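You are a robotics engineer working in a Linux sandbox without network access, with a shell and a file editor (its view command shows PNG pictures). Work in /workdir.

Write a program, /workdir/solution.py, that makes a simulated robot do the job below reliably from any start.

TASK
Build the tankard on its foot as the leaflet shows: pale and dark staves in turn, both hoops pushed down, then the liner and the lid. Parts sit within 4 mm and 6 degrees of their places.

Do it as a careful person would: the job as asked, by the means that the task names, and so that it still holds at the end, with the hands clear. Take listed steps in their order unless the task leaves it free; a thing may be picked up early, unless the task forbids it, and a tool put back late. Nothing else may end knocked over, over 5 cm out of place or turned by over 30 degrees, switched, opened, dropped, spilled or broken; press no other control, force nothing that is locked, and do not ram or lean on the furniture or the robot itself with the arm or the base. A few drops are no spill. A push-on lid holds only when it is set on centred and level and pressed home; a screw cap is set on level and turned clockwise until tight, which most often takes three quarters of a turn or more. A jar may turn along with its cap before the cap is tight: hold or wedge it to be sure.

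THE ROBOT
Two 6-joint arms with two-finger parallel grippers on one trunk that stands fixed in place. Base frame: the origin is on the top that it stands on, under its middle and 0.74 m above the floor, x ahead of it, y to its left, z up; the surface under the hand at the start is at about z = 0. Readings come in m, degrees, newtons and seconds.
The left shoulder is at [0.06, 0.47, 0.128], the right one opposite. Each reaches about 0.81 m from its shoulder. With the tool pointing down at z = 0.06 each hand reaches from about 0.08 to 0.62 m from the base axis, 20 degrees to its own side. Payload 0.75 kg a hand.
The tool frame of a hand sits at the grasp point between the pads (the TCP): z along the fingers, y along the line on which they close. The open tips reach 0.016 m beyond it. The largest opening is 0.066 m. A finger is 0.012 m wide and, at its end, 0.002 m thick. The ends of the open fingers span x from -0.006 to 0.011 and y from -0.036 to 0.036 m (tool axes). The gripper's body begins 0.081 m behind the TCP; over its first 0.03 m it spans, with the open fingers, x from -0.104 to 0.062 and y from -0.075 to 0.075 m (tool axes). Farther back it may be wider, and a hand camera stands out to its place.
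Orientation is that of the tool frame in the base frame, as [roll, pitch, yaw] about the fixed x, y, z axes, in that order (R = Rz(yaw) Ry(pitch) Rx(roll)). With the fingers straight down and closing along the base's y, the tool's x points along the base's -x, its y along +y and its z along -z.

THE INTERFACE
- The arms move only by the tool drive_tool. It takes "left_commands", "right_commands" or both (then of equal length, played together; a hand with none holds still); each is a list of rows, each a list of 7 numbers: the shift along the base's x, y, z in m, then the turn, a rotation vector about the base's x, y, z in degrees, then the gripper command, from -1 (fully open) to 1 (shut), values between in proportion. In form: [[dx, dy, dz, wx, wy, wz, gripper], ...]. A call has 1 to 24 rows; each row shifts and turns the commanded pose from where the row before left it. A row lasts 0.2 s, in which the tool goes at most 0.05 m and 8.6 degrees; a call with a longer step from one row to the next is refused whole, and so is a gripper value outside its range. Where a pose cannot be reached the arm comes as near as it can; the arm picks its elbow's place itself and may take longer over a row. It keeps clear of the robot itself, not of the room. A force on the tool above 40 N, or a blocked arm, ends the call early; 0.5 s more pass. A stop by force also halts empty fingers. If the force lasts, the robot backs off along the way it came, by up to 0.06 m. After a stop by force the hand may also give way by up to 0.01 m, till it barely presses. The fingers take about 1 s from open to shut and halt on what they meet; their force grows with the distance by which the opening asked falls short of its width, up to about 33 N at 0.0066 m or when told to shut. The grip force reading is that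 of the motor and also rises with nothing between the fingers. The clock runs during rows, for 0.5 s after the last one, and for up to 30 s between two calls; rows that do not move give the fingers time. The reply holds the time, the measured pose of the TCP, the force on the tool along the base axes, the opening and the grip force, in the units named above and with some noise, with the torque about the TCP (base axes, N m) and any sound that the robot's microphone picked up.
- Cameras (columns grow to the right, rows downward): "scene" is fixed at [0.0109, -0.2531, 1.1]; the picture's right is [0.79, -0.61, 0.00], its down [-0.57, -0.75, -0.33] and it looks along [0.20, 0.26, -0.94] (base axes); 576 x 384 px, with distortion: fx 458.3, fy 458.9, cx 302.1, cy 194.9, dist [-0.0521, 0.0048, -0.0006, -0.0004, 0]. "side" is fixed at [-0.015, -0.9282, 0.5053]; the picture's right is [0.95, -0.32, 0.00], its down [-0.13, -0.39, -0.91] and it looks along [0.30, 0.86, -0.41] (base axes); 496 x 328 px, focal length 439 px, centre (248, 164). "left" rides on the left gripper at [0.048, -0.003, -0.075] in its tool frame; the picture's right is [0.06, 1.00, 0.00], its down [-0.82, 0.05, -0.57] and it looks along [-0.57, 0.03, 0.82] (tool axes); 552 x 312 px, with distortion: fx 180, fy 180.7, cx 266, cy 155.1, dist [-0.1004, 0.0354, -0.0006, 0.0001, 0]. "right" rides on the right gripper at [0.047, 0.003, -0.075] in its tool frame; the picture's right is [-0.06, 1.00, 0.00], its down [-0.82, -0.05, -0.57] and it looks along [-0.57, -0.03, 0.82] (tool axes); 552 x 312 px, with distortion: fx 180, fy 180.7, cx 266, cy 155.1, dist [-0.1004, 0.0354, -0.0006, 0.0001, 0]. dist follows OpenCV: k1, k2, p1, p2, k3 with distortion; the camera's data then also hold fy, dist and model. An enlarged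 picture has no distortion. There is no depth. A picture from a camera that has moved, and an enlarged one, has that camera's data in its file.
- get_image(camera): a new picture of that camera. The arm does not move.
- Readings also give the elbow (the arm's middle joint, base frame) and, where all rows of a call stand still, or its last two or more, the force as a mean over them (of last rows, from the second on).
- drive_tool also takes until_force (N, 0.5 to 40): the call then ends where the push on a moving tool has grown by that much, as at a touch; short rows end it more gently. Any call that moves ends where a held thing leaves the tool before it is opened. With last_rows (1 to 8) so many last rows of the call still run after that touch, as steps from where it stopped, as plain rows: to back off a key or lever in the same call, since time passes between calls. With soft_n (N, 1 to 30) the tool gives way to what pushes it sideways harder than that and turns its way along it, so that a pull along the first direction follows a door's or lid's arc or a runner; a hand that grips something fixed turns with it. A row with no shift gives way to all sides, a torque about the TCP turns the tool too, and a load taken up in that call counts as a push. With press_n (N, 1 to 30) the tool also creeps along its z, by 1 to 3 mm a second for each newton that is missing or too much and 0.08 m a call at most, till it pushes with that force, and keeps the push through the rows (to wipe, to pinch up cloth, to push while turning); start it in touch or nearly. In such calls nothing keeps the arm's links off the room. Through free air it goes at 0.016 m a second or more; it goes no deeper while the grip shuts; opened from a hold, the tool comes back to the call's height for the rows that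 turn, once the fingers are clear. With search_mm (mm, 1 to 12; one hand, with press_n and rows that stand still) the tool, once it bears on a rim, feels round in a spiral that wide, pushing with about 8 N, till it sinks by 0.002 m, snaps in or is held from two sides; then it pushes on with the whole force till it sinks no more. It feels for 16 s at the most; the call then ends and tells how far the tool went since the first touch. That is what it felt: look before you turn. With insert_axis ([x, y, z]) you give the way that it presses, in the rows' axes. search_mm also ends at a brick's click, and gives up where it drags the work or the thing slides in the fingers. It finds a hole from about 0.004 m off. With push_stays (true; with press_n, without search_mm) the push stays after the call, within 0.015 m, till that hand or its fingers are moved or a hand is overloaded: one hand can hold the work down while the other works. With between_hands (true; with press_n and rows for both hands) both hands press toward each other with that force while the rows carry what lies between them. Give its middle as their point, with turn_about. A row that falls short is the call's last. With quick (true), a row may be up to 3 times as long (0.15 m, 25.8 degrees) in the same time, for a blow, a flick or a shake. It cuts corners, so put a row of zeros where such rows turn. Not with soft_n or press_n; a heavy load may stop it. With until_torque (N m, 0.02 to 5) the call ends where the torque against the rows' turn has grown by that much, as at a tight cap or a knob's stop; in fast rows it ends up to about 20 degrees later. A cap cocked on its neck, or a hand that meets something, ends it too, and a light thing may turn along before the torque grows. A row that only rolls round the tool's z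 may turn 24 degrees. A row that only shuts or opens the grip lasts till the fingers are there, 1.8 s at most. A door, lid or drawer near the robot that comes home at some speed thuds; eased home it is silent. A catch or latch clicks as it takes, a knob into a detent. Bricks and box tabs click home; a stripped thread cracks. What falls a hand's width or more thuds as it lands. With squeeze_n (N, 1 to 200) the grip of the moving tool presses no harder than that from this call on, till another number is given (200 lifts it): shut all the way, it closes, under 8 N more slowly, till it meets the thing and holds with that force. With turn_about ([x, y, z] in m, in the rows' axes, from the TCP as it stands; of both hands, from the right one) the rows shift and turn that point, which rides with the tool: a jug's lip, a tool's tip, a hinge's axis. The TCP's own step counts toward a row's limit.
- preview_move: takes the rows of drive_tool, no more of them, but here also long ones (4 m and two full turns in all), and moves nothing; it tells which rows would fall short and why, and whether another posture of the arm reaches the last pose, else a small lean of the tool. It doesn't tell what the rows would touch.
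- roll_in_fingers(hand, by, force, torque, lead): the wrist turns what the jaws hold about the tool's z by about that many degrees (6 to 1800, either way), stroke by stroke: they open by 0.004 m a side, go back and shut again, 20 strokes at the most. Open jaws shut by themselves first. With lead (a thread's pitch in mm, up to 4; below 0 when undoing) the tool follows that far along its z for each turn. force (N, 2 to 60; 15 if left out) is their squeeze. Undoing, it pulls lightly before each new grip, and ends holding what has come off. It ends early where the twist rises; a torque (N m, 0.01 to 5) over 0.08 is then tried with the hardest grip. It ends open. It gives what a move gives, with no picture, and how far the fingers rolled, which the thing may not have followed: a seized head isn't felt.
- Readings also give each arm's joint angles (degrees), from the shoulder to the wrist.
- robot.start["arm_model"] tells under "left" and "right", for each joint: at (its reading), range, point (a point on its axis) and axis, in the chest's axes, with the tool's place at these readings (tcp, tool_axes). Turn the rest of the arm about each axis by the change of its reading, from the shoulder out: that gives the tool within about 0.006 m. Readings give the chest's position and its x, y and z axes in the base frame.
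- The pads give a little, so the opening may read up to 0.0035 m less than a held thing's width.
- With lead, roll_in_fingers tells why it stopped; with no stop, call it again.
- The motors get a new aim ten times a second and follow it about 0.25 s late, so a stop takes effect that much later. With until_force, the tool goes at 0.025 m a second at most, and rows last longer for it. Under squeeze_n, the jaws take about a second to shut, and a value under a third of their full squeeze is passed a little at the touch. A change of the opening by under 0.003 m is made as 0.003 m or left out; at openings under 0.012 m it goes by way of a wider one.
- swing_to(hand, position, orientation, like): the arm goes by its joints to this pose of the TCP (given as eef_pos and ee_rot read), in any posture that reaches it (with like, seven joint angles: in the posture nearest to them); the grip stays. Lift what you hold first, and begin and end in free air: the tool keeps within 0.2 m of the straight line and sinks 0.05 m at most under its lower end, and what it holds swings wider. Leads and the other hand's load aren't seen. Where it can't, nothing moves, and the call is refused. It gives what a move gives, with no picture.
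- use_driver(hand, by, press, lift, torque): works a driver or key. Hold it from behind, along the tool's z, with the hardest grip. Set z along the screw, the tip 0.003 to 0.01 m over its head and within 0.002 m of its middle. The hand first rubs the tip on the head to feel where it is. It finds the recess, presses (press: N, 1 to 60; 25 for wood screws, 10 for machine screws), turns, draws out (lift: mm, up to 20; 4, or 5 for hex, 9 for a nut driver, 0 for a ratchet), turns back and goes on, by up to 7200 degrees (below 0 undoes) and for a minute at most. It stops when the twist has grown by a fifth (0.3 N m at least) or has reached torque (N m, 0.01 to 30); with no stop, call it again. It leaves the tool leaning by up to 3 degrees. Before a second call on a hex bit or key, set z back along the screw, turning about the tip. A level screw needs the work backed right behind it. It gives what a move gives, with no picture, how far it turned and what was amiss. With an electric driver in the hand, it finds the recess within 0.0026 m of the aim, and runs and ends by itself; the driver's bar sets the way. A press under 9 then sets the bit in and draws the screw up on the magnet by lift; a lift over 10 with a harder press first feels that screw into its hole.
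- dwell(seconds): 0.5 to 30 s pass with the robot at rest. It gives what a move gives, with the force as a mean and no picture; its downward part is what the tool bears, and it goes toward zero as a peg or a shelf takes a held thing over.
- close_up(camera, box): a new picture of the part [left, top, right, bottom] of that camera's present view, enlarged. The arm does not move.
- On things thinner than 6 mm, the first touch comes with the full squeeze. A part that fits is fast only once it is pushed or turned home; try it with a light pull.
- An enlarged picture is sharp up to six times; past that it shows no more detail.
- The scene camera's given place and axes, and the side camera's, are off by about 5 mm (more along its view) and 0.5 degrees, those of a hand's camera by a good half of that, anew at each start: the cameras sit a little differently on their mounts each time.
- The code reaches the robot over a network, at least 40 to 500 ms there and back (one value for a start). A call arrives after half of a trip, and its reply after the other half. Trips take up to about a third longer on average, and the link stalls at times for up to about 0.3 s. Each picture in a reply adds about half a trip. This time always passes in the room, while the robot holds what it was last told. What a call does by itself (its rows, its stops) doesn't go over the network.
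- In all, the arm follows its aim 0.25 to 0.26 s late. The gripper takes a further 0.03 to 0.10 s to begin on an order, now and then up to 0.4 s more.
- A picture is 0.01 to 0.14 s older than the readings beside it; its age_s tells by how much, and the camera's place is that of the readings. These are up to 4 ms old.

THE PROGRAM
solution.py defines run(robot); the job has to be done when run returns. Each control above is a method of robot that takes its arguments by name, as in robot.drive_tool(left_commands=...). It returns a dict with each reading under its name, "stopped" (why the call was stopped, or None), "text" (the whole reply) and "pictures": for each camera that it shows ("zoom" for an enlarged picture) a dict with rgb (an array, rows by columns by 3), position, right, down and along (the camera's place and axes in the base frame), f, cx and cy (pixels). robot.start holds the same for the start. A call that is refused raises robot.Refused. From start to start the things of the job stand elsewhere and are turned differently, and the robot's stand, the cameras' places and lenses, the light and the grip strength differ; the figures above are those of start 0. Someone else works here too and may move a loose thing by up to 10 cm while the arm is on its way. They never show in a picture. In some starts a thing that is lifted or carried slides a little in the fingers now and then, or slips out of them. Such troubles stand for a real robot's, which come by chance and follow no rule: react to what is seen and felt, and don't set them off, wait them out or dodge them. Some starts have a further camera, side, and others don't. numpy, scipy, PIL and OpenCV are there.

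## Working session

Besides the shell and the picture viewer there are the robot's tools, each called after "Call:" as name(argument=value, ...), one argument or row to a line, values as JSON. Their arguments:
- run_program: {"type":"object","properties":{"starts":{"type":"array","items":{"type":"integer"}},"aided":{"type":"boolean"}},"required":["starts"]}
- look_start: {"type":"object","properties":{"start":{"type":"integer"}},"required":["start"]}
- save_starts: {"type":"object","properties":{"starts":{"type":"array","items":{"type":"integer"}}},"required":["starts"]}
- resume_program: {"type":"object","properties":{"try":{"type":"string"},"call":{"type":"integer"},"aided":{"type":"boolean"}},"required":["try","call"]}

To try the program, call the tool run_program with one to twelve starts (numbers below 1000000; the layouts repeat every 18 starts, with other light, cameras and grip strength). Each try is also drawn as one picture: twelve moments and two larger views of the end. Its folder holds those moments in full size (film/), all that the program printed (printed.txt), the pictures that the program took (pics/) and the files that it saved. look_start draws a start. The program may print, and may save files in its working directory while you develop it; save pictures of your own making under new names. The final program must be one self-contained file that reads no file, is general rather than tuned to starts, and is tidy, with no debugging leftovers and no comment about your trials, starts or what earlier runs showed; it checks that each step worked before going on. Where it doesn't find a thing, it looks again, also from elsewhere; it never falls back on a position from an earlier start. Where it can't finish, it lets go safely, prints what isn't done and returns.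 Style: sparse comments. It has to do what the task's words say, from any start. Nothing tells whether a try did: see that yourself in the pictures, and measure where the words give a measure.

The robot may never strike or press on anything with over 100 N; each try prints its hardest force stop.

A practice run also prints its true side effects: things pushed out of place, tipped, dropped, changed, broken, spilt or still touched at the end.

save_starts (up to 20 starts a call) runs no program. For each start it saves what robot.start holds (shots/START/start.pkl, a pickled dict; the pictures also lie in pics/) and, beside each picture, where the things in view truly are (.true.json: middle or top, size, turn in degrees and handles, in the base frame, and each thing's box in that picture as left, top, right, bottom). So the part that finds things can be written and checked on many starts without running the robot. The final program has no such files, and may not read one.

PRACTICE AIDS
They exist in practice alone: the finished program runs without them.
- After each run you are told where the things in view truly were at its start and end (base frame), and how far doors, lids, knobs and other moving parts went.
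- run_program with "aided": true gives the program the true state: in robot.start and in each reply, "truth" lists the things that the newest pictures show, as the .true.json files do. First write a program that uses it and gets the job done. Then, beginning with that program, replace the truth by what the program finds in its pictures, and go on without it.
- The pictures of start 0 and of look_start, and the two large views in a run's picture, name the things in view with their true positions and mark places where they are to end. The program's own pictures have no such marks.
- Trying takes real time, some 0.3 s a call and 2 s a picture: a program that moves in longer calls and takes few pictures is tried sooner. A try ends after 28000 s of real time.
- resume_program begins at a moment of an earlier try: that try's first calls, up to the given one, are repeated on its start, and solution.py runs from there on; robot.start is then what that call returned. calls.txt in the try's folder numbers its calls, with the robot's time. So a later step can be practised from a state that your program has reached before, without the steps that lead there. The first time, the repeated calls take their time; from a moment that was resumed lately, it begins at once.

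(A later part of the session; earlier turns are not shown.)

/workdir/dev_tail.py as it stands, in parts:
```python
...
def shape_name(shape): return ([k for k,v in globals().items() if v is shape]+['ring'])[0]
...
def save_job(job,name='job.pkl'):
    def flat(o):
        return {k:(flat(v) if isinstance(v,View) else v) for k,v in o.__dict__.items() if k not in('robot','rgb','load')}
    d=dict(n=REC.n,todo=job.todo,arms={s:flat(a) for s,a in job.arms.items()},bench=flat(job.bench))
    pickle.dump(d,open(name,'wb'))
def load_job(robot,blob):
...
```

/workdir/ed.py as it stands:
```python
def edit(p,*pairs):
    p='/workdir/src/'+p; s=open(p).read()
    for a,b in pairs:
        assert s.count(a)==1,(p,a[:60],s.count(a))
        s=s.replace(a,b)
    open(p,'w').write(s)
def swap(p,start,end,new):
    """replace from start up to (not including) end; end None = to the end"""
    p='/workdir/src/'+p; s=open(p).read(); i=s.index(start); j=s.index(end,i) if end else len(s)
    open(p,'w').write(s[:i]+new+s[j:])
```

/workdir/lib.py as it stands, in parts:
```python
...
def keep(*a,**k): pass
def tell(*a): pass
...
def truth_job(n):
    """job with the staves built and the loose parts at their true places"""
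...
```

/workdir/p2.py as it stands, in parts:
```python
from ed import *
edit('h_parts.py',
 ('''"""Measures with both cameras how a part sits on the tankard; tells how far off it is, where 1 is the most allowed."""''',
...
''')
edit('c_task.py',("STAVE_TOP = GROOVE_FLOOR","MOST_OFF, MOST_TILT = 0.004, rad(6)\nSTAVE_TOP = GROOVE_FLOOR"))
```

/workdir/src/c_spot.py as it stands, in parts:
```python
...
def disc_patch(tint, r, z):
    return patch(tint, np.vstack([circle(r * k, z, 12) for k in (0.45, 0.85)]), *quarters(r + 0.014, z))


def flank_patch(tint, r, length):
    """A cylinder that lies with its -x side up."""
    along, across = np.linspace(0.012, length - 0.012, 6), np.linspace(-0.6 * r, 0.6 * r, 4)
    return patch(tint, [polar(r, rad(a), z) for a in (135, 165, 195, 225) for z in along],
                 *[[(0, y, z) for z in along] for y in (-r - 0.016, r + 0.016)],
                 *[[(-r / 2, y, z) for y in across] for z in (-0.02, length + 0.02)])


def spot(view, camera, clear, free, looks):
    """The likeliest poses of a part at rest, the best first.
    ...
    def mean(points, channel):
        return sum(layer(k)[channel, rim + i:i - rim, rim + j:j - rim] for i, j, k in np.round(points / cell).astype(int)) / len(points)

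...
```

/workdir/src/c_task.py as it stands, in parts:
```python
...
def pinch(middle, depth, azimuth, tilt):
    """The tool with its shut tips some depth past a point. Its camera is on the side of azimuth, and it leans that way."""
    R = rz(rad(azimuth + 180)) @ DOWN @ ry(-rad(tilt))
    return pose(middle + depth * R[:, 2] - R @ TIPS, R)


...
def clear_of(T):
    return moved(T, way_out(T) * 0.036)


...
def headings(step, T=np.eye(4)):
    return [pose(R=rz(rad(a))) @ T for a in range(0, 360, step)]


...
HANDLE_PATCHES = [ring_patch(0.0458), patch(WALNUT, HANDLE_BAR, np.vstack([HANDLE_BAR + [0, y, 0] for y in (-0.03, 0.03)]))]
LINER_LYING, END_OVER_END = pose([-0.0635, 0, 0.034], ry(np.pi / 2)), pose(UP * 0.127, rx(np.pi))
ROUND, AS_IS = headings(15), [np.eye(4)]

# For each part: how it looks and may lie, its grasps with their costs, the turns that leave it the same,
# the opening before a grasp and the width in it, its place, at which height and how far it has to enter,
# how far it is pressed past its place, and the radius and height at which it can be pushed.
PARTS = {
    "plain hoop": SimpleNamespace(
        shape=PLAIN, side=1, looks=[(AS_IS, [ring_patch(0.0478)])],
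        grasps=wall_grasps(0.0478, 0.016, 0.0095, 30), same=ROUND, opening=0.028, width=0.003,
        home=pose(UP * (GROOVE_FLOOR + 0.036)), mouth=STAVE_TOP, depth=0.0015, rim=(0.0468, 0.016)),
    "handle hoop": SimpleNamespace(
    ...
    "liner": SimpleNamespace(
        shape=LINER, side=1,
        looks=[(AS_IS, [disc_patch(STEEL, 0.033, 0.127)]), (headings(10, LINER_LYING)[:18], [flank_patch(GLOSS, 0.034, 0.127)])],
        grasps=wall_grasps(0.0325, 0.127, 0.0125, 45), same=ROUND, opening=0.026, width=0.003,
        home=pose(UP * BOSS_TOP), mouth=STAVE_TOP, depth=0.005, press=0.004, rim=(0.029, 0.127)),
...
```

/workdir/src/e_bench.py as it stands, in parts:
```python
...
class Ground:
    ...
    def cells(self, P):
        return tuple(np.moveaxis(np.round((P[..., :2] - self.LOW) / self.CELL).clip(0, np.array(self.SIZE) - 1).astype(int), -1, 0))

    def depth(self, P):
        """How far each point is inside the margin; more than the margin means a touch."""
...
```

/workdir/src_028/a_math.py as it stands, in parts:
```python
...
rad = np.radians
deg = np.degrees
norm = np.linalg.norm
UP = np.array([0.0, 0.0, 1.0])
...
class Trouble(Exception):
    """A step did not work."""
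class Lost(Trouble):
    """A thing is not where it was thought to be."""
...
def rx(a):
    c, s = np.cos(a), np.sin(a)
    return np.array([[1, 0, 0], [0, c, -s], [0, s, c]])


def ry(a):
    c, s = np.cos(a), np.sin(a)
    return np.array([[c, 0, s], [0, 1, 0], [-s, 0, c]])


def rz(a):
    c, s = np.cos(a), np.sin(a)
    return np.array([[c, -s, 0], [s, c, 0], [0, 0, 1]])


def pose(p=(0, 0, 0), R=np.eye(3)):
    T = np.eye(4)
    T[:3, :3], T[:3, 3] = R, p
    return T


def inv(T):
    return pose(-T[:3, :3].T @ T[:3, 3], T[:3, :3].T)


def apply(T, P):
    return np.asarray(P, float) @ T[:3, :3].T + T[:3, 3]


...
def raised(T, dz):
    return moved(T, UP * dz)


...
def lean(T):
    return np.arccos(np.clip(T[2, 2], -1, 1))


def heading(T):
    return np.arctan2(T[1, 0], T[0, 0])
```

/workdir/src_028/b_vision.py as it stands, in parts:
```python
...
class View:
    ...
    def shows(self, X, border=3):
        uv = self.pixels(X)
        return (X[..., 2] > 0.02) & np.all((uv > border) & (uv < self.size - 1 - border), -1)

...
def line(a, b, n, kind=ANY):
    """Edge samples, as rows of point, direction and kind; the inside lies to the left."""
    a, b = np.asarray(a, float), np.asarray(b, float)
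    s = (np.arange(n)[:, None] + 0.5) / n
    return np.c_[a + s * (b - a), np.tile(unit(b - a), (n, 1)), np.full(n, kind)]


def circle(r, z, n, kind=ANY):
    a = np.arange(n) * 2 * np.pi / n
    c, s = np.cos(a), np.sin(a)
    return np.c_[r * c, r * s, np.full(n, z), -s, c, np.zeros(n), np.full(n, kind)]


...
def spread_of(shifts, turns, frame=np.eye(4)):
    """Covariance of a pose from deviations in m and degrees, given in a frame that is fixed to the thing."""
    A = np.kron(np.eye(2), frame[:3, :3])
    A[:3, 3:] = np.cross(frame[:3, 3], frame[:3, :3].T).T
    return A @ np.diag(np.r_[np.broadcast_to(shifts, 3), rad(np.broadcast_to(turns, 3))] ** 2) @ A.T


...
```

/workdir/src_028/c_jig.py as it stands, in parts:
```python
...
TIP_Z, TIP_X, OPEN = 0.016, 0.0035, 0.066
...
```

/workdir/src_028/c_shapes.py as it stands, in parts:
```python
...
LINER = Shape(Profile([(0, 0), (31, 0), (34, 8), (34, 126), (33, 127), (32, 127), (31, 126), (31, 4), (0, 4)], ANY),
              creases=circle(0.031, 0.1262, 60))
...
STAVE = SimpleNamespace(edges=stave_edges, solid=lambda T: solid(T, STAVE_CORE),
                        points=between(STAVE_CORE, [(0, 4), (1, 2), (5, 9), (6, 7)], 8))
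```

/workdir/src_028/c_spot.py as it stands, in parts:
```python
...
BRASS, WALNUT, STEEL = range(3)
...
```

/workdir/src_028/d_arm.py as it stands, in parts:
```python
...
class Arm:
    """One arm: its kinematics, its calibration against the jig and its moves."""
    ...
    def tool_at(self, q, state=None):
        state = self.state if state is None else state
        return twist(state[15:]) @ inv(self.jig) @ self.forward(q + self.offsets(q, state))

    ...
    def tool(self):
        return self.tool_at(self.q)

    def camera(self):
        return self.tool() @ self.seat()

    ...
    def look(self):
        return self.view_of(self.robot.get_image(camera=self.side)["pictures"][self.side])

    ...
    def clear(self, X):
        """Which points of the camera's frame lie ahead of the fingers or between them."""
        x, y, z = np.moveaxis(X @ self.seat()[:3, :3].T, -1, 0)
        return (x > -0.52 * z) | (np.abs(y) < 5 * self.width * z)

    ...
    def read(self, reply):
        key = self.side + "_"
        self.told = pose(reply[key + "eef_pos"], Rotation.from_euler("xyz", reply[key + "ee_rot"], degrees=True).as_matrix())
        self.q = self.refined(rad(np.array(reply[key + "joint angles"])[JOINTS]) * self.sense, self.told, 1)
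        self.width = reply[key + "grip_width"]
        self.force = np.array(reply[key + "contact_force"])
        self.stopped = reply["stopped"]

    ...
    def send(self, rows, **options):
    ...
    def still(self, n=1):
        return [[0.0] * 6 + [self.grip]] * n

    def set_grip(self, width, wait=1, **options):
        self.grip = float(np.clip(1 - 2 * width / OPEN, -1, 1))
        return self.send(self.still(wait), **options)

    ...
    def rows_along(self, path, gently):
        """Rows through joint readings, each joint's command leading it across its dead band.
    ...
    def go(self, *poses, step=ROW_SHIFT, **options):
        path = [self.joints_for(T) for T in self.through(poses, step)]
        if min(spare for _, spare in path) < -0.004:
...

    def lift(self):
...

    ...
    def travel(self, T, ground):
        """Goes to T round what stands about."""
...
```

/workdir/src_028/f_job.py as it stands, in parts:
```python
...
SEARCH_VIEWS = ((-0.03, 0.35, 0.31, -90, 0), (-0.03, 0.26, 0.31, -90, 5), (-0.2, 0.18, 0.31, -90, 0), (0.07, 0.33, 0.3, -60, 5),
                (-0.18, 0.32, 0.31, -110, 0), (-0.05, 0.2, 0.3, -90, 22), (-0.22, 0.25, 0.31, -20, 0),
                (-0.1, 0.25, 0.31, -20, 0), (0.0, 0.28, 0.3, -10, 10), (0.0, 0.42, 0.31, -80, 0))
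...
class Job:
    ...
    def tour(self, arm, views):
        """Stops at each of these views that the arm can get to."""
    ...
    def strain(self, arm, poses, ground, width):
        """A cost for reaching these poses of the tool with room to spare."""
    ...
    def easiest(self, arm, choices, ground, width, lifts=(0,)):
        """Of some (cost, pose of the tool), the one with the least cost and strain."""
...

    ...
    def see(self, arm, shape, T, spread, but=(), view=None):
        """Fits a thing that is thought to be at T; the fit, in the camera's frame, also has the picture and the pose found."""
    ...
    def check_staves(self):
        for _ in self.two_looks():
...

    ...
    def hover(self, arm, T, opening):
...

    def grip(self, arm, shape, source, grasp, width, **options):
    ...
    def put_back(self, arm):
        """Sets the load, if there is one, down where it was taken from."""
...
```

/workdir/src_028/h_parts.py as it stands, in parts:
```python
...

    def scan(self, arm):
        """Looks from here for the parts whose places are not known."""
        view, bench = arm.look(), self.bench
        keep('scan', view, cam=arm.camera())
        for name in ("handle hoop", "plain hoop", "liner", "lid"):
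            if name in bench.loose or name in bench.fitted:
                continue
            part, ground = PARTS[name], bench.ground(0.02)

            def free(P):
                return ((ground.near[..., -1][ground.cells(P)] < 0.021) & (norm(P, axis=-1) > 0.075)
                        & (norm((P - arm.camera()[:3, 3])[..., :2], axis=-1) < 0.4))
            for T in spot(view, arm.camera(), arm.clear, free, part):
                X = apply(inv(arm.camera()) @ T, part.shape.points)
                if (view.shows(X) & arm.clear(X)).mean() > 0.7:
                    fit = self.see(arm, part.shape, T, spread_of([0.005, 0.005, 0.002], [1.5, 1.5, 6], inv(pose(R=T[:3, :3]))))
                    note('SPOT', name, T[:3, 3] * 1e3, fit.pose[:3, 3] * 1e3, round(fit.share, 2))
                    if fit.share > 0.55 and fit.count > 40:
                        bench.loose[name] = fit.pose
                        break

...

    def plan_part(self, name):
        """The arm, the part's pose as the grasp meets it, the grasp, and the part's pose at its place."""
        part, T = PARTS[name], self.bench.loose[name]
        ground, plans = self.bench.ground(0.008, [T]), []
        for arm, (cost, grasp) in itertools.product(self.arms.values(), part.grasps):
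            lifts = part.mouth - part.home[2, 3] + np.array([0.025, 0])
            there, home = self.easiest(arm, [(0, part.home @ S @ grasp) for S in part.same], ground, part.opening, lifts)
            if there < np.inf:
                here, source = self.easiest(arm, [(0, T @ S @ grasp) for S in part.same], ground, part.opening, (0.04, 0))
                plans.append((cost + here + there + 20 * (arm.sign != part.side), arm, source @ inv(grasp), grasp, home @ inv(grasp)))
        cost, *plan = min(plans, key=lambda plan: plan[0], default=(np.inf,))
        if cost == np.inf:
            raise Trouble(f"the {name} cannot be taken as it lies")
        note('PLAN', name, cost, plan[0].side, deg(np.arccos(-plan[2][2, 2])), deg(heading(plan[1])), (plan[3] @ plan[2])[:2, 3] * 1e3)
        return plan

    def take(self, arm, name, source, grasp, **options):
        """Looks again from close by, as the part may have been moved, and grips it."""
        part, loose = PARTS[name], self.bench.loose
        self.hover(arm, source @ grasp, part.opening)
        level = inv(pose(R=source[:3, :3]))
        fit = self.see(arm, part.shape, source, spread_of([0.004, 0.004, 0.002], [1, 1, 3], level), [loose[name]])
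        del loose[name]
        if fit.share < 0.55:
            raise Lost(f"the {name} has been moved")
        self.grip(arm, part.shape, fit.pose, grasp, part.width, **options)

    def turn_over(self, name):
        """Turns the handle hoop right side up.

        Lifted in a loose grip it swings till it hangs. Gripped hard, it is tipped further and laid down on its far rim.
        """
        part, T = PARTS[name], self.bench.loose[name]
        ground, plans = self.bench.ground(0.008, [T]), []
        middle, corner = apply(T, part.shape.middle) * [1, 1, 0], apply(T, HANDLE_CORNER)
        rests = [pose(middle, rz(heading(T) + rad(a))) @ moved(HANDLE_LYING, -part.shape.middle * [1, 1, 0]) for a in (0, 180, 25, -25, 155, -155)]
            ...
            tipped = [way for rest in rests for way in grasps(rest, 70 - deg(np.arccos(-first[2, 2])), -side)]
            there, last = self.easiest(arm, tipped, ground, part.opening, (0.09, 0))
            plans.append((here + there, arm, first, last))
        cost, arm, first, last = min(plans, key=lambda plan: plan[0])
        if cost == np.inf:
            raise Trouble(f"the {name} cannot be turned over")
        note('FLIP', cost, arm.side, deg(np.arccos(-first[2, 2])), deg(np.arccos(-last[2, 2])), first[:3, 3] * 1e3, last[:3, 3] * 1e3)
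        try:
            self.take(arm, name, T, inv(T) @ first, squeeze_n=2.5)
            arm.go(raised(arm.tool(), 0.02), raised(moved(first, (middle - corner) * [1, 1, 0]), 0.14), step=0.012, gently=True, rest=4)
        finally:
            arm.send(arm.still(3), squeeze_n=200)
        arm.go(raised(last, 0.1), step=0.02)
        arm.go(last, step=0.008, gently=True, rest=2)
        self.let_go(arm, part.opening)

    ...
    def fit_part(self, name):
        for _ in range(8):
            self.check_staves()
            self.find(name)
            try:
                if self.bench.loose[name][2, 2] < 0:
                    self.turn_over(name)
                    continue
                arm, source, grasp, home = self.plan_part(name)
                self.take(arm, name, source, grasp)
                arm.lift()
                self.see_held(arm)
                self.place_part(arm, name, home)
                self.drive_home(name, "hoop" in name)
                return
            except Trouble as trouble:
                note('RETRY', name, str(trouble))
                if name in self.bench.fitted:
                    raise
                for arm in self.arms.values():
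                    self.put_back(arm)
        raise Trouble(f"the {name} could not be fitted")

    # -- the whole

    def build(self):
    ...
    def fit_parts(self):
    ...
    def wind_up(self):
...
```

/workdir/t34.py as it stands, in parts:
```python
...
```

```bash
cd /workdir && export OMP_NUM_THREADS=1 && python3 - <<'E'
from ed import *
edit('c_task.py',
('''        looks=[(AS_IS, [disc_patch(STEEL, 0.033, 0.127)]), (headings(10, LINER_LYING)[:18], [flank_patch(GLOSS, 0.034, 0.127)])],
''','''        looks=[(AS_IS, [disc_patch(STEEL, 0.033, 0.127)])],
'''),
('''shape=LINER, side=1,
        looks''','''shape=LINER, side=1, looks'''),
('''LINER_LYING, END_OVER_END = pose([-0.0635, 0, 0.034], ry(np.pi / 2)), pose(UP * 0.127, rx(np.pi))
ROUND, AS_IS = headings(15), [np.eye(4)]
''','''ROUND, AS_IS = headings(15), [np.eye(4)]

# The liner is wider than the fingers open. Lying, it is gripped just above its widest line.
LINER_LYING, END_OVER_END = pose([-0.0635, 0, 0.034], ry(np.pi / 2)), pose(UP * 0.127, rx(np.pi))
LYING_LOOKS = [(headings(10, LINER_LYING)[:18], [flank_patch(GLOSS, 0.034, 0.127)])]
FLANK_GRASPS = [(abs(tilt - 35), inv(LINER_LYING) @ pinch([-0.002, 0, 0.043 + 0.005 * abs(np.sin(rad(tilt)))], 0, 90 - 90 * side, tilt * side))
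                for tilt in (-30, -15, 0, 15, 25, 35, 45) for side in (1, -1)]
'''))
swap('h_parts.py','    def scan(self, arm):','    def plan_part(self, name):','''    def see_loose(self, arm, name, T, fallen):
        """Fits a part that rests near T, or gives nothing. One that has fallen may lean on something."""
        shape, but = PARTS[name].shape, [self.bench.loose.get(name)]
        level = pose(shape.middle, T[:3, :3].T)
        for spread in (spread_of([0.005, 0.005, 0.002], [1.5, 1.5, 6], level), spread_of(0.009, 10, level))[:1 + fallen]:
            fit = self.see(arm, shape, T, spread, but)
            if name == "liner" and lean(T) > 1:
                fit = max(fit, self.see(arm, shape, fit.pose @ END_OVER_END, spread, but, fit.view), key=lambda fit: fit.share)
            note('SPOT', name, T[:3, 3] * 1e3, fit.pose[:3, 3] * 1e3, round(fit.share, 2), round(deg(lean(fit.pose))))
            if fit.share > (0.6 if name == "handle hoop" else 0.55) and fit.count > 40:
                return fit.pose

    def scan(self, arm, fallen):
        """Looks from here for the parts whose places are not known."""
        view, bench = arm.look(), self.bench
        keep('scan', view, cam=arm.camera())
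        for name in ("handle hoop", "plain hoop", "liner", "lid"):
            if name in bench.loose or name in bench.fitted:
                continue
            part, ground = PARTS[name], bench.ground(0.02)

            def free(P):
                return ((ground.near[..., -1][ground.cells(P)] < 0.021) & (norm(P, axis=-1) > 0.075) & (P[..., 0] > -0.36)
                        & (norm((P - arm.camera()[:3, 3])[..., :2], axis=-1) < 0.4))
            guesses = spot(view, arm.camera(), arm.clear, free, part.looks)
            if name == fallen == "liner":
                guesses = spot(view, arm.camera(), arm.clear, free, LYING_LOOKS)[:2] + guesses
            for T in guesses:
                X = apply(inv(arm.camera()) @ T, part.shape.points)
                if (view.shows(X) & arm.clear(X)).mean() > 0.7 and (T := self.see_loose(arm, name, T, name == fallen)) is not None:
                    bench.loose[name] = T
                    break

    def find(self, name, fallen):
        """Looks for a part, and for the others that lie on its side."""
        for rounds, side in enumerate(np.array([1, -1, 1]) * PARTS[name].side):
            arm = self.arms[side]
            if name in self.bench.loose:
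                return
            arm.set_grip(OPEN)
            for k, _ in enumerate(self.tour(arm, SEARCH_VIEWS)):
                self.scan(arm, name if fallen or rounds else None)
                missing = [n for n in PARTS if PARTS[n].side == side and n not in (*self.bench.loose, *self.bench.fitted)]
                if name in self.bench.loose and (not missing or k > 3):
                    return
        raise Trouble(f"the {name} was not found")

''')
swap('h_parts.py','    def take(self, arm, name, source, grasp, **options):','    def turn_over(self, name):','''    def take(self, arm, name, source, grasp, opening, width, **options):
        """Looks again from close by, as the part may have been moved, and grips it."""
        shape, loose = PARTS[name].shape, self.bench.loose
        self.hover(arm, source @ grasp, opening)
        loose[name] = T = self.see_loose(arm, name, source, True)
        if T is None:
            del loose[name]
        if T is None or norm(apply(T, shape.points) - apply(source, shape.points), axis=1).max() > 0.02:
            raise Lost(f"the {name} has been moved")
        del loose[name]
        self.grip(arm, shape, T, grasp, width, **options)

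    def stand_up(self, name):
        """Sets the lying liner on its end, or else lays it down where it can be taken for that."""
        T = self.bench.loose[name]
        ground, plans = self.bench.ground(0.008, [T]), []
        for arm, (cost, grasp) in itertools.product(self.arms.values(), FLANK_GRASPS):
            here = self.strain(arm, [clear_of(T @ grasp), raised(T @ grasp, 0.034), T @ grasp], ground, OPEN)
            spots = [pose([x, y * arm.sign, 0]) for x in (-0.16, -0.08, 0, 0.08) for y in (0.24, 0.31)] if here < np.inf else []
            rests = [(0, spot @ S) for spot in spots for S in ROUND[::2]] + [(500, spot @ ROUND[12] @ LINER_LYING) for spot in spots[4:]]
            rests = [(more, rest @ grasp) for more, rest in rests if ground.depth(apply(rest, BARREL) + UP * 0.02).max() < 0.001]
            there, last = self.easiest(arm, rests, ground, OPEN, (0.034, 0))
            plans.append((cost + here + there, arm, grasp, last))
        cost, arm, grasp, last = min(plans, key=lambda plan: plan[0])
        if cost == np.inf:
            raise Trouble(f"the {name} cannot be stood up")
        note('STANDUP', cost, arm.side, deg(np.arccos(-(T @ grasp)[2, 2])), deg(np.arccos(-last[2, 2])), last[:3, 3] * 1e3)
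        self.take(arm, name, T, grasp, OPEN, 0.064)
        arm.lift()
        rest = last @ inv(grasp)
        self.travel(arm, raised(rest, 0.034) @ inv(arm.held))
        keep('standup', arm.look(), cam=arm.camera()); tell('standup', 'liner')
        arm.go(raised(rest, -0.002) @ inv(arm.held), step=0.005, gently=True, rest=2)
        arm.load = None
        arm.set_grip(OPEN, wait=3)
        arm.go(arm.tool() @ pose(-UP * 0.04), step=0.008, gently=True)
        self.bench.loose[name] = rest
        tell('stood', 'liner')

''')
edit('h_parts.py',
('self.take(arm, name, T, inv(T) @ first, squeeze_n=2.5)','self.take(arm, name, T, inv(T) @ first, part.opening, part.width, squeeze_n=2.5)'),
('''        for _ in range(8):
            self.check_staves()
            self.find(name)
            try:
                if self.bench.loose[name][2, 2] < 0:
                    self.turn_over(name)
                    continue
                arm, source, grasp, home = self.plan_part(name)
                self.take(arm, name, source, grasp)
''','''        part, loose = PARTS[name], self.bench.loose
        for attempt in range(10):
            self.check_staves()
            self.find(name, attempt > 0)
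            try:
                if lean(loose[name]) > rad(60) and name in ("liner", "handle hoop"):
                    (self.stand_up if name == "liner" else self.turn_over)(name)
                    continue
                arm, source, grasp, home = self.plan_part(name)
                self.take(arm, name, source, grasp, part.opening, part.width)
'''),
('''                for arm in self.arms.values():
                    self.put_back(arm)
        raise Trouble(f"the {name} could''','''                for arm in self.arms.values():
                    self.put_back(arm)
                if not isinstance(trouble, Lost):
                    loose.clear()
        raise Trouble(f"the {name} could'''))
edit('c_task.py',('''FLANK_GRASPS =''','''BARREL = np.vstack([circle(0.045, z, 12)[:, :3] for z in np.linspace(0, 0.127, 5)])
FLANK_GRASPS ='''))
E
cat > t38.py <<'E'
from lib import *
rng=np.random.default_rng(1)
class Done(Exception): pass
out=[]
def note(*a):
    if a[0]=='STANDUP': out.append(a[1:]); raise Done
import lib; lib.note=note
for n in (0,1,13):
    job=truth_job(n); B=job.bench; B.loose={'lid':B.loose['lid']}; B.fitted={'plain hoop':PARTS['plain hoop'].home,'handle hoop':PARTS['handle hoop'].home}
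    g=B.ground(.008); k=0
    while k<20:
        p=np.r_[rng.uniform(-.25,.2),rng.uniform(0,.36),0]; h=rng.uniform(-np.pi,np.pi); T=pose(p,rz(h))@LINER_LYING
        if g.depth(apply(T,BARREL*[.75,.75,1])+UP*.008).max()>.008: continue
        k+=1; B.loose['liner']=T; t=time.time()
        try: job.stand_up('liner')
        except Done:
            if out[-1][0]>300 or k<4: print(n,(p[:2]*1e3).round(),round(deg(h)),*[x if isinstance(x,str) else np.round(x) for x in out[-1]],round(time.time()-t,1))
        except Trouble as e: print(n,(p[:2]*1e3).round(),round(deg(h)),e)
print(len(out))
E
python3 t38.py
```

```text
0 [-238.  271.] 14 7.0 left 35.0 55.0 [-147.  287.   68.] 0.6
0 [-102.  284.] -71 6.0 left 35.0 55.0 [-160.  263.   74.] 0.6
0 [-158.   94.] 90 15.0 left 35.0 55.0 [-147.  287.   68.] 0.7
0 [183. 261.] 15 596.0 left 30.0 30.0 [ 93. 310.  58.] 0.1
0 [-164.   29.] 128 the liner cannot be stood up
0 [-127.    3.] 52 542.0 left 0.0 0.0 [ 86. 310.  59.] 0.3
0 [61. 64.] -37 the liner cannot be stood up
0 [-217.   93.] 95 the liner cannot be stood up
1 [-61. 239.] -16 7.0 left 35.0 55.0 [ 69. 260.  74.] 0.6
1 [ 14. 302.] 82 6.0 left 35.0 55.0 [-137.  297.   68.] 0.6
1 [-201.   73.] -78 3.0 right 35.0 55.0 [-160. -283.   68.] 0.5
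1 [-229.   63.] -111 558.0 left 15.0 15.0 [ 90. 310.  59.] 0.2
13 [-191.  139.] -58 3.0 right 35.0 55.0 [-160. -283.   68.] 0.7
13 [-199.  168.] -147 54.0 left 25.0 65.0 [ 57. 254.  65.] 0.2
13 [ 34. 222.] -168 6.0 left 35.0 55.0 [-67. 287.  68.] 0.5
13 [-203.  142.] -131 544.0 left 0.0 0.0 [ 86. 310.  59.] 0.2
13 [163. 308.] -100 542.0 left 0.0 0.0 [ 86. 310.  59.] 0.2
57
```

```bash
cd /workdir && export OMP_NUM_THREADS=1 && python3 - <<'E'
import glob,re,collections
import numpy as np
D=collections.defaultdict(list)
for f in sorted(glob.glob('runs/02[4-8]_*/log.txt')):
    L=open(f).read().split('\n')
    for i,l in enumerate(L):
        m=re.match(r'\[(\d+)\] PLAN (plain hoop|handle hoop|liner|lid) ',l)
        if m:
            s=[x for x in L[i+1:i+4] if '] see ' in x]
            if s: D[m[2]].append((float(s[0].split()[4]),int(s[0].split()[3])))
for k,v in D.items(): print(k,len(v),sorted(v)[:7],min(x[1] for x in v))
from ed import *
edit('h_parts.py',('''                return fit.pose

''','''                return fit.pose @ pose(R=rz(heading(inv(fit.pose) @ T) * (PARTS[name].same is ROUND)))

'''),
('''rests = [(0, spot @ S) for spot in spots''','''rests = [(100 * abs(spot[0, 3]), spot @ S) for spot in spots'''))
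E
cat > e13.py <<'E'

def inject(job,which):
    """practice only: open the fingers a little on the way to the tankard, once for each part"""
    rng=np.random.default_rng(int(abs(job.robot.start['left_eef_pos'][0]*1e4+job.robot.start['pictures']['scene']['f']*1e3)))
    todo={PARTS[n].shape:rng.uniform(.2,.6) for n,p in which.items() if rng.random()<p}
    follow=Arm.follow
    def dropping(self,path,**k):
        if self.load is not STAVE and self.load in todo and len(path)>8 and k=={'rest':2} and norm(self.tool_at(path[-1])[:2,3])<.12:
            n=max(4,int(todo.pop(self.load)*len(path))); T=self.tool_at(path[n-2])@self.held; note('DROP',shape_name(self.load),T[:3,3]*1e3)
            name={'PLAIN':'plain','HANDLED':'handle','LINER':'liner','LID':'lid'}[shape_name(self.load)]
            rows=self.rows_along(path[:n],False); self.load=None; self.grip=1-2*(self.width+.008)/OPEN
            self.send(rows[:-2]+[r[:6]+[self.grip] for r in rows[-2:]]+self.still(8)); tell('dropped',name)
            save_job(job,'drop_'+name+'.pkl')
            raise Lost('dropped for practice')
        return follow(self,path,**k)
    Arm.follow=dropping
def main(robot):
    job=Job(robot) if 'BLOB' not in globals() else load_job(robot,BLOB)
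    if 'BLOB' not in globals(): inject(job,{'plain hoop':.6,'handle hoop':.6,'liner':1,'lid':.8})
    try:
        job.fit_parts() if job.bench else job.build()
    except (Trouble,robot.Refused) as e:
        note('TROUBLE',str(e)); print(e); tell('fail')
        for arm in job.arms.values(): keep('fail',arm.look(),cam=arm.camera())
    if job.bench: job.wind_up()
    tell('end'); print('not done:' if job.todo else 'done',*job.todo)
E
./mk.sh e13.py; python3 t38.py | tail -1; python3 t34.py
```

```text
plain hoop 29 [(0.04, 7), (0.07, 11), (0.07, 12), (0.59, 94), (0.61, 92), (0.63, 111), (0.64, 108)] 7
handle hoop 22 [(0.79, 147), (0.8, 146), (0.8, 148), (0.81, 141), (0.82, 146), (0.82, 190), (0.83, 152)] 141
liner 25 [(0.71, 121), (0.72, 130), (0.78, 130), (0.79, 131), (0.8, 122), (0.81, 138), (0.84, 145)] 121
lid 20 [(0.58, 64), (0.59, 69), (0.68, 78), (0.7, 80), (0.72, 83), (0.76, 86), (0.78, 90)] 64
57
right [-0.1  -0.33  0.22]
[-14.  28.  85.  -1.  68.   4.] [192. 340.  52.] front [313. 384. 133.]
[-15.  25.  82.  -1.  74.   0.] [186. 341.  86.] front [305. 392. 165.]
[-15.  22.  80.  -1.  80.  -4.] [178. 342. 119.] front [294. 400. 197.]
[-15.  19.  78.  -0.  86.  -7.] [167. 345. 152.] front [280. 408. 230.]
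[-21.  20.  74.  -1.  89. -11.] [157. 294. 169.] front [273. 353. 247.]
[-31.  23.  68.  -1.  91. -15.] [137. 217. 178.] front [257. 266. 257.]
[-40.  25.  63.  -1.  93. -19.] [101. 143. 186.] front [224. 181. 266.]
[-48.  27.  58.  -2.  94. -22.] [ 66.  91. 191.] front [191. 121. 271.]
[-50.  29.  56.  -1.  95. -22.] [ 54.  74. 190.] front [180.  98. 271.]
[-53.  31.  53.  -1.  96. -22.] [ 40.  57. 189.] front [167.  76. 270.]
[-55.  32.  51.  -1.  97. -23.] [ 26.  41. 188.] front [153.  54. 270.]
```

```bash
cd /workdir && export OMP_NUM_THREADS=1 && python3 - <<'E'
from ed import *
edit('h_parts.py',('def see_loose(self, arm, name, T, fallen):','def see_loose(self, arm, name, T, fallen, share):'),
('''fit.share > (0.6 if name == "handle hoop" else 0.55) and''','''fit.share > share + 0.08 * (name == "handle hoop") and'''),
('''self.see_loose(arm, name, T, name == fallen))''','''self.see_loose(arm, name, T, name == fallen, 0.55))'''),
('''self.see_loose(arm, name, source, True)''','''self.see_loose(arm, name, source, True, 0.5)'''))
E
./mk.sh e13.py
```

```text
(no output)
```

Call:
run_program(
  starts=[70,71,72,73,74,75,77,80],
  aided=true,
)

```text
start 70: the program ran to its end; ended at 1228 s after 997 calls; force stops 0; side effects: fx knob2 was pushed out of place; picture: runs/029_start70/film.png
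truly, at the start (base frame, m): pale stave middle [0.162, 0.105, 0.067], turned -180.0 degrees; pale stave middle [0.207, 0.105, 0.067], turned -180.0 degrees; pale stave middle [0.252, 0.105, 0.067], turned -180.0 degrees; pale stave middle [0.297, 0.105, 0.067], turned -180.0 degrees; pale stave middle [0.342, 0.105, 0.067], turned -180.0 degrees; pale stave middle [0.387, 0.105, 0.067], turned -180.0 degrees; dark stave middle [0.163, -0.184, 0.067], turned 0.0 degrees; dark stave middle [0.208, -0.184, 0.067], turned 0.0 degrees; dark stave middle [0.253, -0.184, 0.067], turned 0.0 degrees; dark stave middle [0.298, -0.184, 0.067], turned 0.0 degrees; dark stave middle [0.343, -0.184, 0.067], turned 0.0 degrees; dark stave middle [0.388, -0.184, 0.067], turned 0.0 degrees; plain hoop middle [0.068, 0.288, 0.008], turned 36.0 degrees; handle hoop middle [0.018, -0.224, 0.016], turned -80.0 degrees; steel liner middle [0.457, 0.278, 0.064], turned 2.0 degrees; tankard lid middle [0.366, -0.281, 0.022], turned 99.0 degrees
truly, at the end (base frame, m): pale stave middle [0.249, -0.005, 0.071], turned -149.0 degrees; pale stave middle [0.229, -0.041, 0.071], turned -90.0 degrees; pale stave middle [0.25, -0.076, 0.071], turned -29.0 degrees; pale stave middle [0.291, -0.075, 0.071], turned 31.0 degrees; pale stave middle [0.311, -0.039, 0.071], turned 91.0 degrees; pale stave middle [0.29, -0.004, 0.071], turned 151.0 degrees; dark stave middle [0.234, -0.021, 0.071], turned -119.0 degrees; dark stave middle [0.235, -0.062, 0.071], turned -59.0 degrees; dark stave middle [0.271, -0.081, 0.071], turned 1.0 degrees; dark stave middle [0.306, -0.06, 0.071], turned 60.0 degrees; dark stave middle [0.269, 0.001, 0.071], turned -180.0 degrees; dark stave middle [0.305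, -0.019, 0.071], turned 122.0 degrees; plain hoop middle [0.27, -0.039, 0.052], turned -9.0 degrees; handle hoop middle [0.27, -0.061, 0.084], turned -91.0 degrees; steel liner middle [0.345, 0.482, 0.044], turned -133.0 degrees; tankard lid middle [0.366, -0.281, 0.022], turned 99.0 degrees
the liner could not be fitted
not done: liner lid

start 71: the program ran to its end; ended at 1161 s after 697 calls; force stops 0; side effects: none; picture: runs/029_start71/film.png
truly, at the start (base frame, m): pale stave middle [0.213, 0.105, 0.067], turned -180.0 degrees; pale stave middle [0.258, 0.105, 0.067], turned -180.0 degrees; pale stave middle [0.303, 0.105, 0.067], turned -180.0 degrees; pale stave middle [0.348, 0.105, 0.067], turned -180.0 degrees; pale stave middle [0.393, 0.105, 0.067], turned -180.0 degrees; pale stave middle [0.438, 0.105, 0.067], turned -180.0 degrees; dark stave middle [0.212, -0.185, 0.067], turned 0.0 degrees; dark stave middle [0.257, -0.185, 0.067], turned 0.0 degrees; dark stave middle [0.302, -0.185, 0.067], turned 0.0 degrees; dark stave middle [0.347, -0.185, 0.067], turned 0.0 degrees; dark stave middle [0.392, -0.185, 0.067], turned 0.0 degrees; dark stave middle [0.437, -0.185, 0.067], turned 0.0 degrees; plain hoop middle [0.25, 0.23, 0.008], turned -85.0 degrees; handle hoop middle [0.265, -0.302, 0.041], turned -180.0 degrees; steel liner middle [0.427, 0.189, 0.064], turned -174.0 degrees; tankard lid middle [0.438, -0.322, 0.022], turned -121.0 degrees
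truly, at the end (base frame, m): pale stave middle [0.301, -0.006, 0.071], turned -149.0 degrees; pale stave middle [0.279, -0.04, 0.071], turned -89.0 degrees; pale stave middle [0.301, -0.075, 0.071], turned -29.0 degrees; pale stave middle [0.342, -0.075, 0.071], turned 31.0 degrees; pale stave middle [0.362, -0.039, 0.071], turned 91.0 degrees; pale stave middle [0.341, -0.004, 0.071], turned 151.0 degrees; dark stave middle [0.284, -0.02, 0.071], turned -120.0 degrees; dark stave middle [0.286, -0.061, 0.071], turned -59.0 degrees; dark stave middle [0.322, -0.081, 0.071], turned 1.0 degrees; dark stave middle [0.356, -0.06, 0.071], turned 60.0 degrees; dark stave middle [0.321, 0.002, 0.071], turned -179.0 degrees; dark stave middle [0.356, -0.019, 0.071], turned 121.0 degrees; plain hoop middle [0.321, -0.039, 0.052], turned -177.0 degrees; handle hoop middle [0.261, -0.249, 0.038], turned 175.0 degrees; steel liner middle [0.343, 0.228, 0.064], turned -173.0 degrees; tankard lid middle [0.438, -0.322, 0.022], turned -121.0 degrees
the handle hoop was not found
not done: handle hoop liner lid

start 72: the program ran to its end; ended at 1300 s after 774 calls; force stops 0; side effects: none; picture: runs/029_start72/film.png
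truly, at the start (base frame, m): pale stave middle [0.213, 0.105, 0.067], turned -180.0 degrees; pale stave middle [0.258, 0.105, 0.067], turned -180.0 degrees; pale stave middle [0.303, 0.105, 0.067], turned -180.0 degrees; pale stave middle [0.348, 0.105, 0.067], turned -180.0 degrees; pale stave middle [0.393, 0.105, 0.067], turned -180.0 degrees; pale stave middle [0.438, 0.105, 0.067], turned -180.0 degrees; dark stave middle [0.212, -0.185, 0.067], turned 0.0 degrees; dark stave middle [0.257, -0.185, 0.067], turned 0.0 degrees; dark stave middle [0.302, -0.185, 0.067], turned 0.0 degrees; dark stave middle [0.347, -0.185, 0.067], turned 0.0 degrees; dark stave middle [0.392, -0.185, 0.067], turned 0.0 degrees; dark stave middle [0.437, -0.185, 0.067], turned 0.0 degrees; plain hoop middle [0.119, 0.286, 0.008], turned 166.0 degrees; handle hoop middle [0.339, -0.384, 0.016], turned -160.0 degrees; steel liner middle [0.329, 0.244, 0.064], turned 71.0 degrees; tankard lid middle [0.498, -0.362, 0.022], turned -164.0 degrees
truly, at the end (base frame, m): pale stave middle [0.301, -0.005, 0.071], turned -150.0 degrees; pale stave middle [0.28, -0.041, 0.071], turned -91.0 degrees; pale stave middle [0.301, -0.076, 0.071], turned -30.0 degrees; pale stave middle [0.341, -0.076, 0.071], turned 30.0 degrees; pale stave middle [0.362, -0.041, 0.071], turned 90.0 degrees; pale stave middle [0.342, -0.005, 0.071], turned 150.0 degrees; dark stave middle [0.286, -0.02, 0.071], turned -121.0 degrees; dark stave middle [0.285, -0.061, 0.071], turned -61.0 degrees; dark stave middle [0.321, -0.081, 0.071], turned 0.0 degrees; dark stave middle [0.356, -0.061, 0.071], turned 60.0 degrees; dark stave middle [0.321, 0.0, 0.071], turned -180.0 degrees; dark stave middle [0.356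, -0.02, 0.071], turned 120.0 degrees; plain hoop middle [0.321, -0.04, 0.052], turned 77.0 degrees; handle hoop middle [0.321, -0.061, 0.084], turned -90.0 degrees; steel liner middle [0.322, -0.041, 0.088], turned -48.0 degrees; tankard lid middle [0.32, -0.041, 0.165], turned -89.0 degrees
done

start 73: the program ran to its end; ended at 1380 s after 753 calls; force stops 0; side effects: none; picture: runs/029_start73/film.png
truly, at the start (base frame, m): pale stave middle [0.263, 0.155, 0.067], turned -180.0 degrees; pale stave middle [0.308, 0.155, 0.067], turned -180.0 degrees; pale stave middle [0.353, 0.155, 0.067], turned -180.0 degrees; pale stave middle [0.398, 0.155, 0.067], turned -180.0 degrees; pale stave middle [0.443, 0.155, 0.067], turned -180.0 degrees; pale stave middle [0.488, 0.155, 0.067], turned -180.0 degrees; dark stave middle [0.262, -0.135, 0.067], turned 0.0 degrees; dark stave middle [0.307, -0.135, 0.067], turned 0.0 degrees; dark stave middle [0.352, -0.135, 0.067], turned 0.0 degrees; dark stave middle [0.397, -0.135, 0.067], turned 0.0 degrees; dark stave middle [0.442, -0.135, 0.067], turned 0.0 degrees; dark stave middle [0.487, -0.135, 0.067], turned 0.0 degrees; plain hoop middle [0.223, 0.038, 0.008], turned -59.0 degrees; handle hoop middle [0.248, -0.372, 0.016], turned 132.0 degrees; steel liner middle [0.411, 0.251, 0.064], turned -153.0 degrees; tankard lid middle [0.452, -0.327, 0.022], turned -80.0 degrees
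truly, at the end (base frame, m): pale stave middle [0.35, 0.046, 0.071], turned -150.0 degrees; pale stave middle [0.33, 0.01, 0.071], turned -90.0 degrees; pale stave middle [0.35, -0.025, 0.071], turned -29.0 degrees; pale stave middle [0.391, -0.025, 0.07], turned 31.0 degrees; pale stave middle [0.411, 0.01, 0.071], turned 90.0 degrees; pale stave middle [0.391, 0.046, 0.071], turned 149.0 degrees; dark stave middle [0.335, 0.03, 0.071], turned -120.0 degrees; dark stave middle [0.335, -0.011, 0.071], turned -59.0 degrees; dark stave middle [0.371, -0.031, 0.071], turned 0.0 degrees; dark stave middle [0.406, -0.01, 0.071], turned 60.0 degrees; dark stave middle [0.371, 0.051, 0.071], turned 179.0 degrees; dark stave middle [0.406, 0.031, 0.071], turned 120.0 degrees; plain hoop middle [0.371, 0.011, 0.052], turned -126.0 degrees; handle hoop middle [0.37, -0.011, 0.085], turned -91.0 degrees; steel liner middle [0.436, 0.389, 0.034], turned -63.0 degrees; tankard lid middle [0.452, -0.327, 0.022], turned -80.0 degrees
the liner could not be fitted
not done: liner lid

start 74: the program ran to its end; ended at 1209 s after 820 calls; force stops 0; side effects: none; picture: runs/029_start74/film.png
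truly, at the start (base frame, m): pale stave middle [0.263, 0.105, 0.067], turned -180.0 degrees; pale stave middle [0.308, 0.105, 0.067], turned -180.0 degrees; pale stave middle [0.353, 0.105, 0.067], turned -180.0 degrees; pale stave middle [0.398, 0.105, 0.067], turned -180.0 degrees; pale stave middle [0.443, 0.105, 0.067], turned -180.0 degrees; pale stave middle [0.488, 0.105, 0.067], turned -180.0 degrees; dark stave middle [0.262, -0.185, 0.067], turned 0.0 degrees; dark stave middle [0.307, -0.185, 0.067], turned 0.0 degrees; dark stave middle [0.352, -0.185, 0.067], turned 0.0 degrees; dark stave middle [0.397, -0.185, 0.067], turned 0.0 degrees; dark stave middle [0.442, -0.185, 0.067], turned 0.0 degrees; dark stave middle [0.487, -0.185, 0.067], turned 0.0 degrees; plain hoop middle [0.255, 0.264, 0.008], turned -172.0 degrees; handle hoop middle [0.217, -0.345, 0.016], turned -12.0 degrees; steel liner middle [0.39, 0.242, 0.064], turned 67.0 degrees; tankard lid middle [0.472, -0.375, 0.022], turned -37.0 degrees
truly, at the end (base frame, m): pale stave middle [0.35, -0.005, 0.071], turned -151.0 degrees; pale stave middle [0.329, -0.041, 0.071], turned -90.0 degrees; pale stave middle [0.349, -0.076, 0.071], turned -30.0 degrees; pale stave middle [0.39, -0.076, 0.071], turned 30.0 degrees; pale stave middle [0.411, -0.041, 0.071], turned 90.0 degrees; pale stave middle [0.391, -0.005, 0.071], turned 150.0 degrees; dark stave middle [0.335, -0.02, 0.071], turned -120.0 degrees; dark stave middle [0.334, -0.061, 0.071], turned -60.0 degrees; dark stave middle [0.369, -0.081, 0.071], turned 0.0 degrees; dark stave middle [0.405, -0.061, 0.071], turned 59.0 degrees; dark stave middle [0.37, 0.0, 0.071], turned 179.0 degrees; dark stave middle [0.405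, -0.02, 0.071], turned 120.0 degrees; plain hoop middle [0.369, -0.039, 0.052], turned 80.0 degrees; handle hoop middle [0.369, -0.061, 0.083], turned -92.0 degrees; steel liner middle [0.372, 0.201, 0.033], turned -90.0 degrees; tankard lid middle [0.472, -0.375, 0.022], turned -37.0 degrees
the liner could not be fitted
not done: liner lid

start 75: the program ran to its end; ended at 1083 s after 779 calls; force stops 0; side effects: none; picture: runs/029_start75/film.png
truly, at the start (base frame, m): pale stave middle [0.262, 0.155, 0.067], turned -180.0 degrees; pale stave middle [0.307, 0.155, 0.067], turned -180.0 degrees; pale stave middle [0.352, 0.155, 0.067], turned -180.0 degrees; pale stave middle [0.397, 0.155, 0.067], turned -180.0 degrees; pale stave middle [0.442, 0.155, 0.067], turned -180.0 degrees; pale stave middle [0.487, 0.155, 0.067], turned -180.0 degrees; dark stave middle [0.263, -0.134, 0.067], turned 0.0 degrees; dark stave middle [0.308, -0.134, 0.067], turned 0.0 degrees; dark stave middle [0.353, -0.134, 0.067], turned 0.0 degrees; dark stave middle [0.398, -0.134, 0.067], turned 0.0 degrees; dark stave middle [0.443, -0.134, 0.067], turned 0.0 degrees; dark stave middle [0.488, -0.134, 0.067], turned 0.0 degrees; plain hoop middle [0.154, 0.057, 0.008], turned -82.0 degrees; handle hoop middle [0.136, -0.19, 0.016], turned -96.0 degrees; steel liner middle [0.464, 0.265, 0.064], turned -108.0 degrees; tankard lid middle [0.551, -0.29, 0.022], turned 86.0 degrees
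truly, at the end (base frame, m): pale stave middle [0.351, 0.044, 0.071], turned -150.0 degrees; pale stave middle [0.33, 0.008, 0.071], turned -90.0 degrees; pale stave middle [0.351, -0.027, 0.071], turned -30.0 degrees; pale stave middle [0.392, -0.026, 0.071], turned 30.0 degrees; pale stave middle [0.412, 0.009, 0.071], turned 90.0 degrees; pale stave middle [0.392, 0.044, 0.071], turned 150.0 degrees; dark stave middle [0.335, 0.029, 0.071], turned -120.0 degrees; dark stave middle [0.336, -0.012, 0.071], turned -60.0 degrees; dark stave middle [0.371, -0.032, 0.071], turned 0.0 degrees; dark stave middle [0.406, -0.011, 0.071], turned 60.0 degrees; dark stave middle [0.372, 0.05, 0.071], turned -180.0 degrees; dark stave middle [0.406, 0.029, 0.071], turned 120.0 degrees; plain hoop middle [0.371, 0.01, 0.052], turned 26.0 degrees; handle hoop middle [0.371, -0.012, 0.084], turned -90.0 degrees; steel liner middle [0.372, 0.322, 0.064], turned -52.0 degrees; tankard lid middle [0.551, -0.29, 0.022], turned 86.0 degrees
the liner could not be fitted
not done: liner lid

start 77: the program ran to its end; ended at 919 s after 642 calls; force stops 1, the hardest at 41 N; side effects: none; picture: runs/029_start77/film.png
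truly, at the start (base frame, m): pale stave middle [0.262, 0.155, 0.067], turned -180.0 degrees; pale stave middle [0.307, 0.155, 0.067], turned -180.0 degrees; pale stave middle [0.352, 0.155, 0.067], turned -180.0 degrees; pale stave middle [0.397, 0.155, 0.067], turned -180.0 degrees; pale stave middle [0.442, 0.155, 0.067], turned -180.0 degrees; pale stave middle [0.487, 0.155, 0.067], turned -180.0 degrees; dark stave middle [0.263, -0.134, 0.067], turned 0.0 degrees; dark stave middle [0.308, -0.134, 0.067], turned 0.0 degrees; dark stave middle [0.353, -0.134, 0.067], turned 0.0 degrees; dark stave middle [0.398, -0.134, 0.067], turned 0.0 degrees; dark stave middle [0.443, -0.134, 0.067], turned 0.0 degrees; dark stave middle [0.488, -0.134, 0.067], turned 0.0 degrees; plain hoop middle [0.163, 0.057, 0.008], turned -83.0 degrees; handle hoop middle [0.085, -0.165, 0.016], turned -53.0 degrees; steel liner middle [0.089, 0.19, 0.064], turned -109.0 degrees; tankard lid middle [0.435, -0.274, 0.022], turned -46.0 degrees
truly, at the end (base frame, m): pale stave middle [0.349, 0.041, 0.072], turned -150.0 degrees; pale stave middle [0.33, 0.005, 0.072], turned -89.0 degrees; pale stave middle [0.35, -0.03, 0.072], turned -29.0 degrees; pale stave middle [0.391, -0.03, 0.071], turned 31.0 degrees; pale stave middle [0.411, 0.006, 0.071], turned 91.0 degrees; pale stave middle [0.39, 0.041, 0.071], turned 151.0 degrees; dark stave middle [0.334, 0.025, 0.071], turned -119.0 degrees; dark stave middle [0.335, -0.016, 0.072], turned -59.0 degrees; dark stave middle [0.371, -0.035, 0.071], turned 1.0 degrees; dark stave middle [0.406, -0.014, 0.071], turned 61.0 degrees; dark stave middle [0.369, 0.046, 0.072], turned -179.0 degrees; dark stave middle [0.405,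 0.027, 0.071], turned 121.0 degrees; plain hoop middle [0.37, 0.008, 0.056], turned 165.0 degrees; handle hoop middle [0.37, -0.015, 0.078], turned -90.0 degrees; steel liner middle [0.502, -0.165, 0.05], turned -9.0 degrees; tankard lid middle [0.436, -0.274, 0.022], turned -45.0 degrees
the staves do not stand
not done: liner lid

start 80: the program ran to its end; ended at 1243 s after 1086 calls; force stops 0; side effects: none; picture: runs/029_start80/film.png
truly, at the start (base frame, m): pale stave middle [0.263, 0.155, 0.067], turned -180.0 degrees; pale stave middle [0.308, 0.155, 0.067], turned -180.0 degrees; pale stave middle [0.353, 0.155, 0.067], turned -180.0 degrees; pale stave middle [0.398, 0.155, 0.067], turned -180.0 degrees; pale stave middle [0.443, 0.155, 0.067], turned -180.0 degrees; pale stave middle [0.488, 0.155, 0.067], turned -180.0 degrees; dark stave middle [0.262, -0.135, 0.067], turned 0.0 degrees; dark stave middle [0.307, -0.135, 0.067], turned 0.0 degrees; dark stave middle [0.352, -0.135, 0.067], turned 0.0 degrees; dark stave middle [0.397, -0.135, 0.067], turned 0.0 degrees; dark stave middle [0.442, -0.135, 0.067], turned 0.0 degrees; dark stave middle [0.487, -0.135, 0.067], turned 0.0 degrees; plain hoop middle [0.341, 0.265, 0.008], turned -67.0 degrees; handle hoop middle [0.315, -0.252, 0.041], turned -180.0 degrees; steel liner middle [0.536, 0.325, 0.064], turned 128.0 degrees; tankard lid middle [0.481, -0.279, 0.022], turned -97.0 degrees
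truly, at the end (base frame, m): pale stave middle [0.35, 0.045, 0.071], turned -150.0 degrees; pale stave middle [0.33, 0.008, 0.071], turned -90.0 degrees; pale stave middle [0.352, -0.026, 0.071], turned -29.0 degrees; pale stave middle [0.392, -0.025, 0.071], turned 32.0 degrees; pale stave middle [0.412, 0.011, 0.071], turned 91.0 degrees; pale stave middle [0.391, 0.046, 0.071], turned 151.0 degrees; dark stave middle [0.335, 0.03, 0.071], turned -120.0 degrees; dark stave middle [0.336, -0.012, 0.071], turned -59.0 degrees; dark stave middle [0.372, -0.031, 0.071], turned 2.0 degrees; dark stave middle [0.407, -0.01, 0.071], turned 62.0 degrees; dark stave middle [0.37, 0.051, 0.071], turned -179.0 degrees; dark stave middle [0.406, 0.031, 0.071], turned 121.0 degrees; plain hoop middle [0.371, 0.011, 0.052], turned -142.0 degrees; handle hoop middle [0.371, -0.011, 0.084], turned -90.0 degrees; steel liner middle [0.522, 0.211, 0.045], turned 178.0 degrees; tankard lid middle [0.481, -0.279, 0.022], turned -97.0 degrees
the liner could not be fitted
not done: liner lid
```

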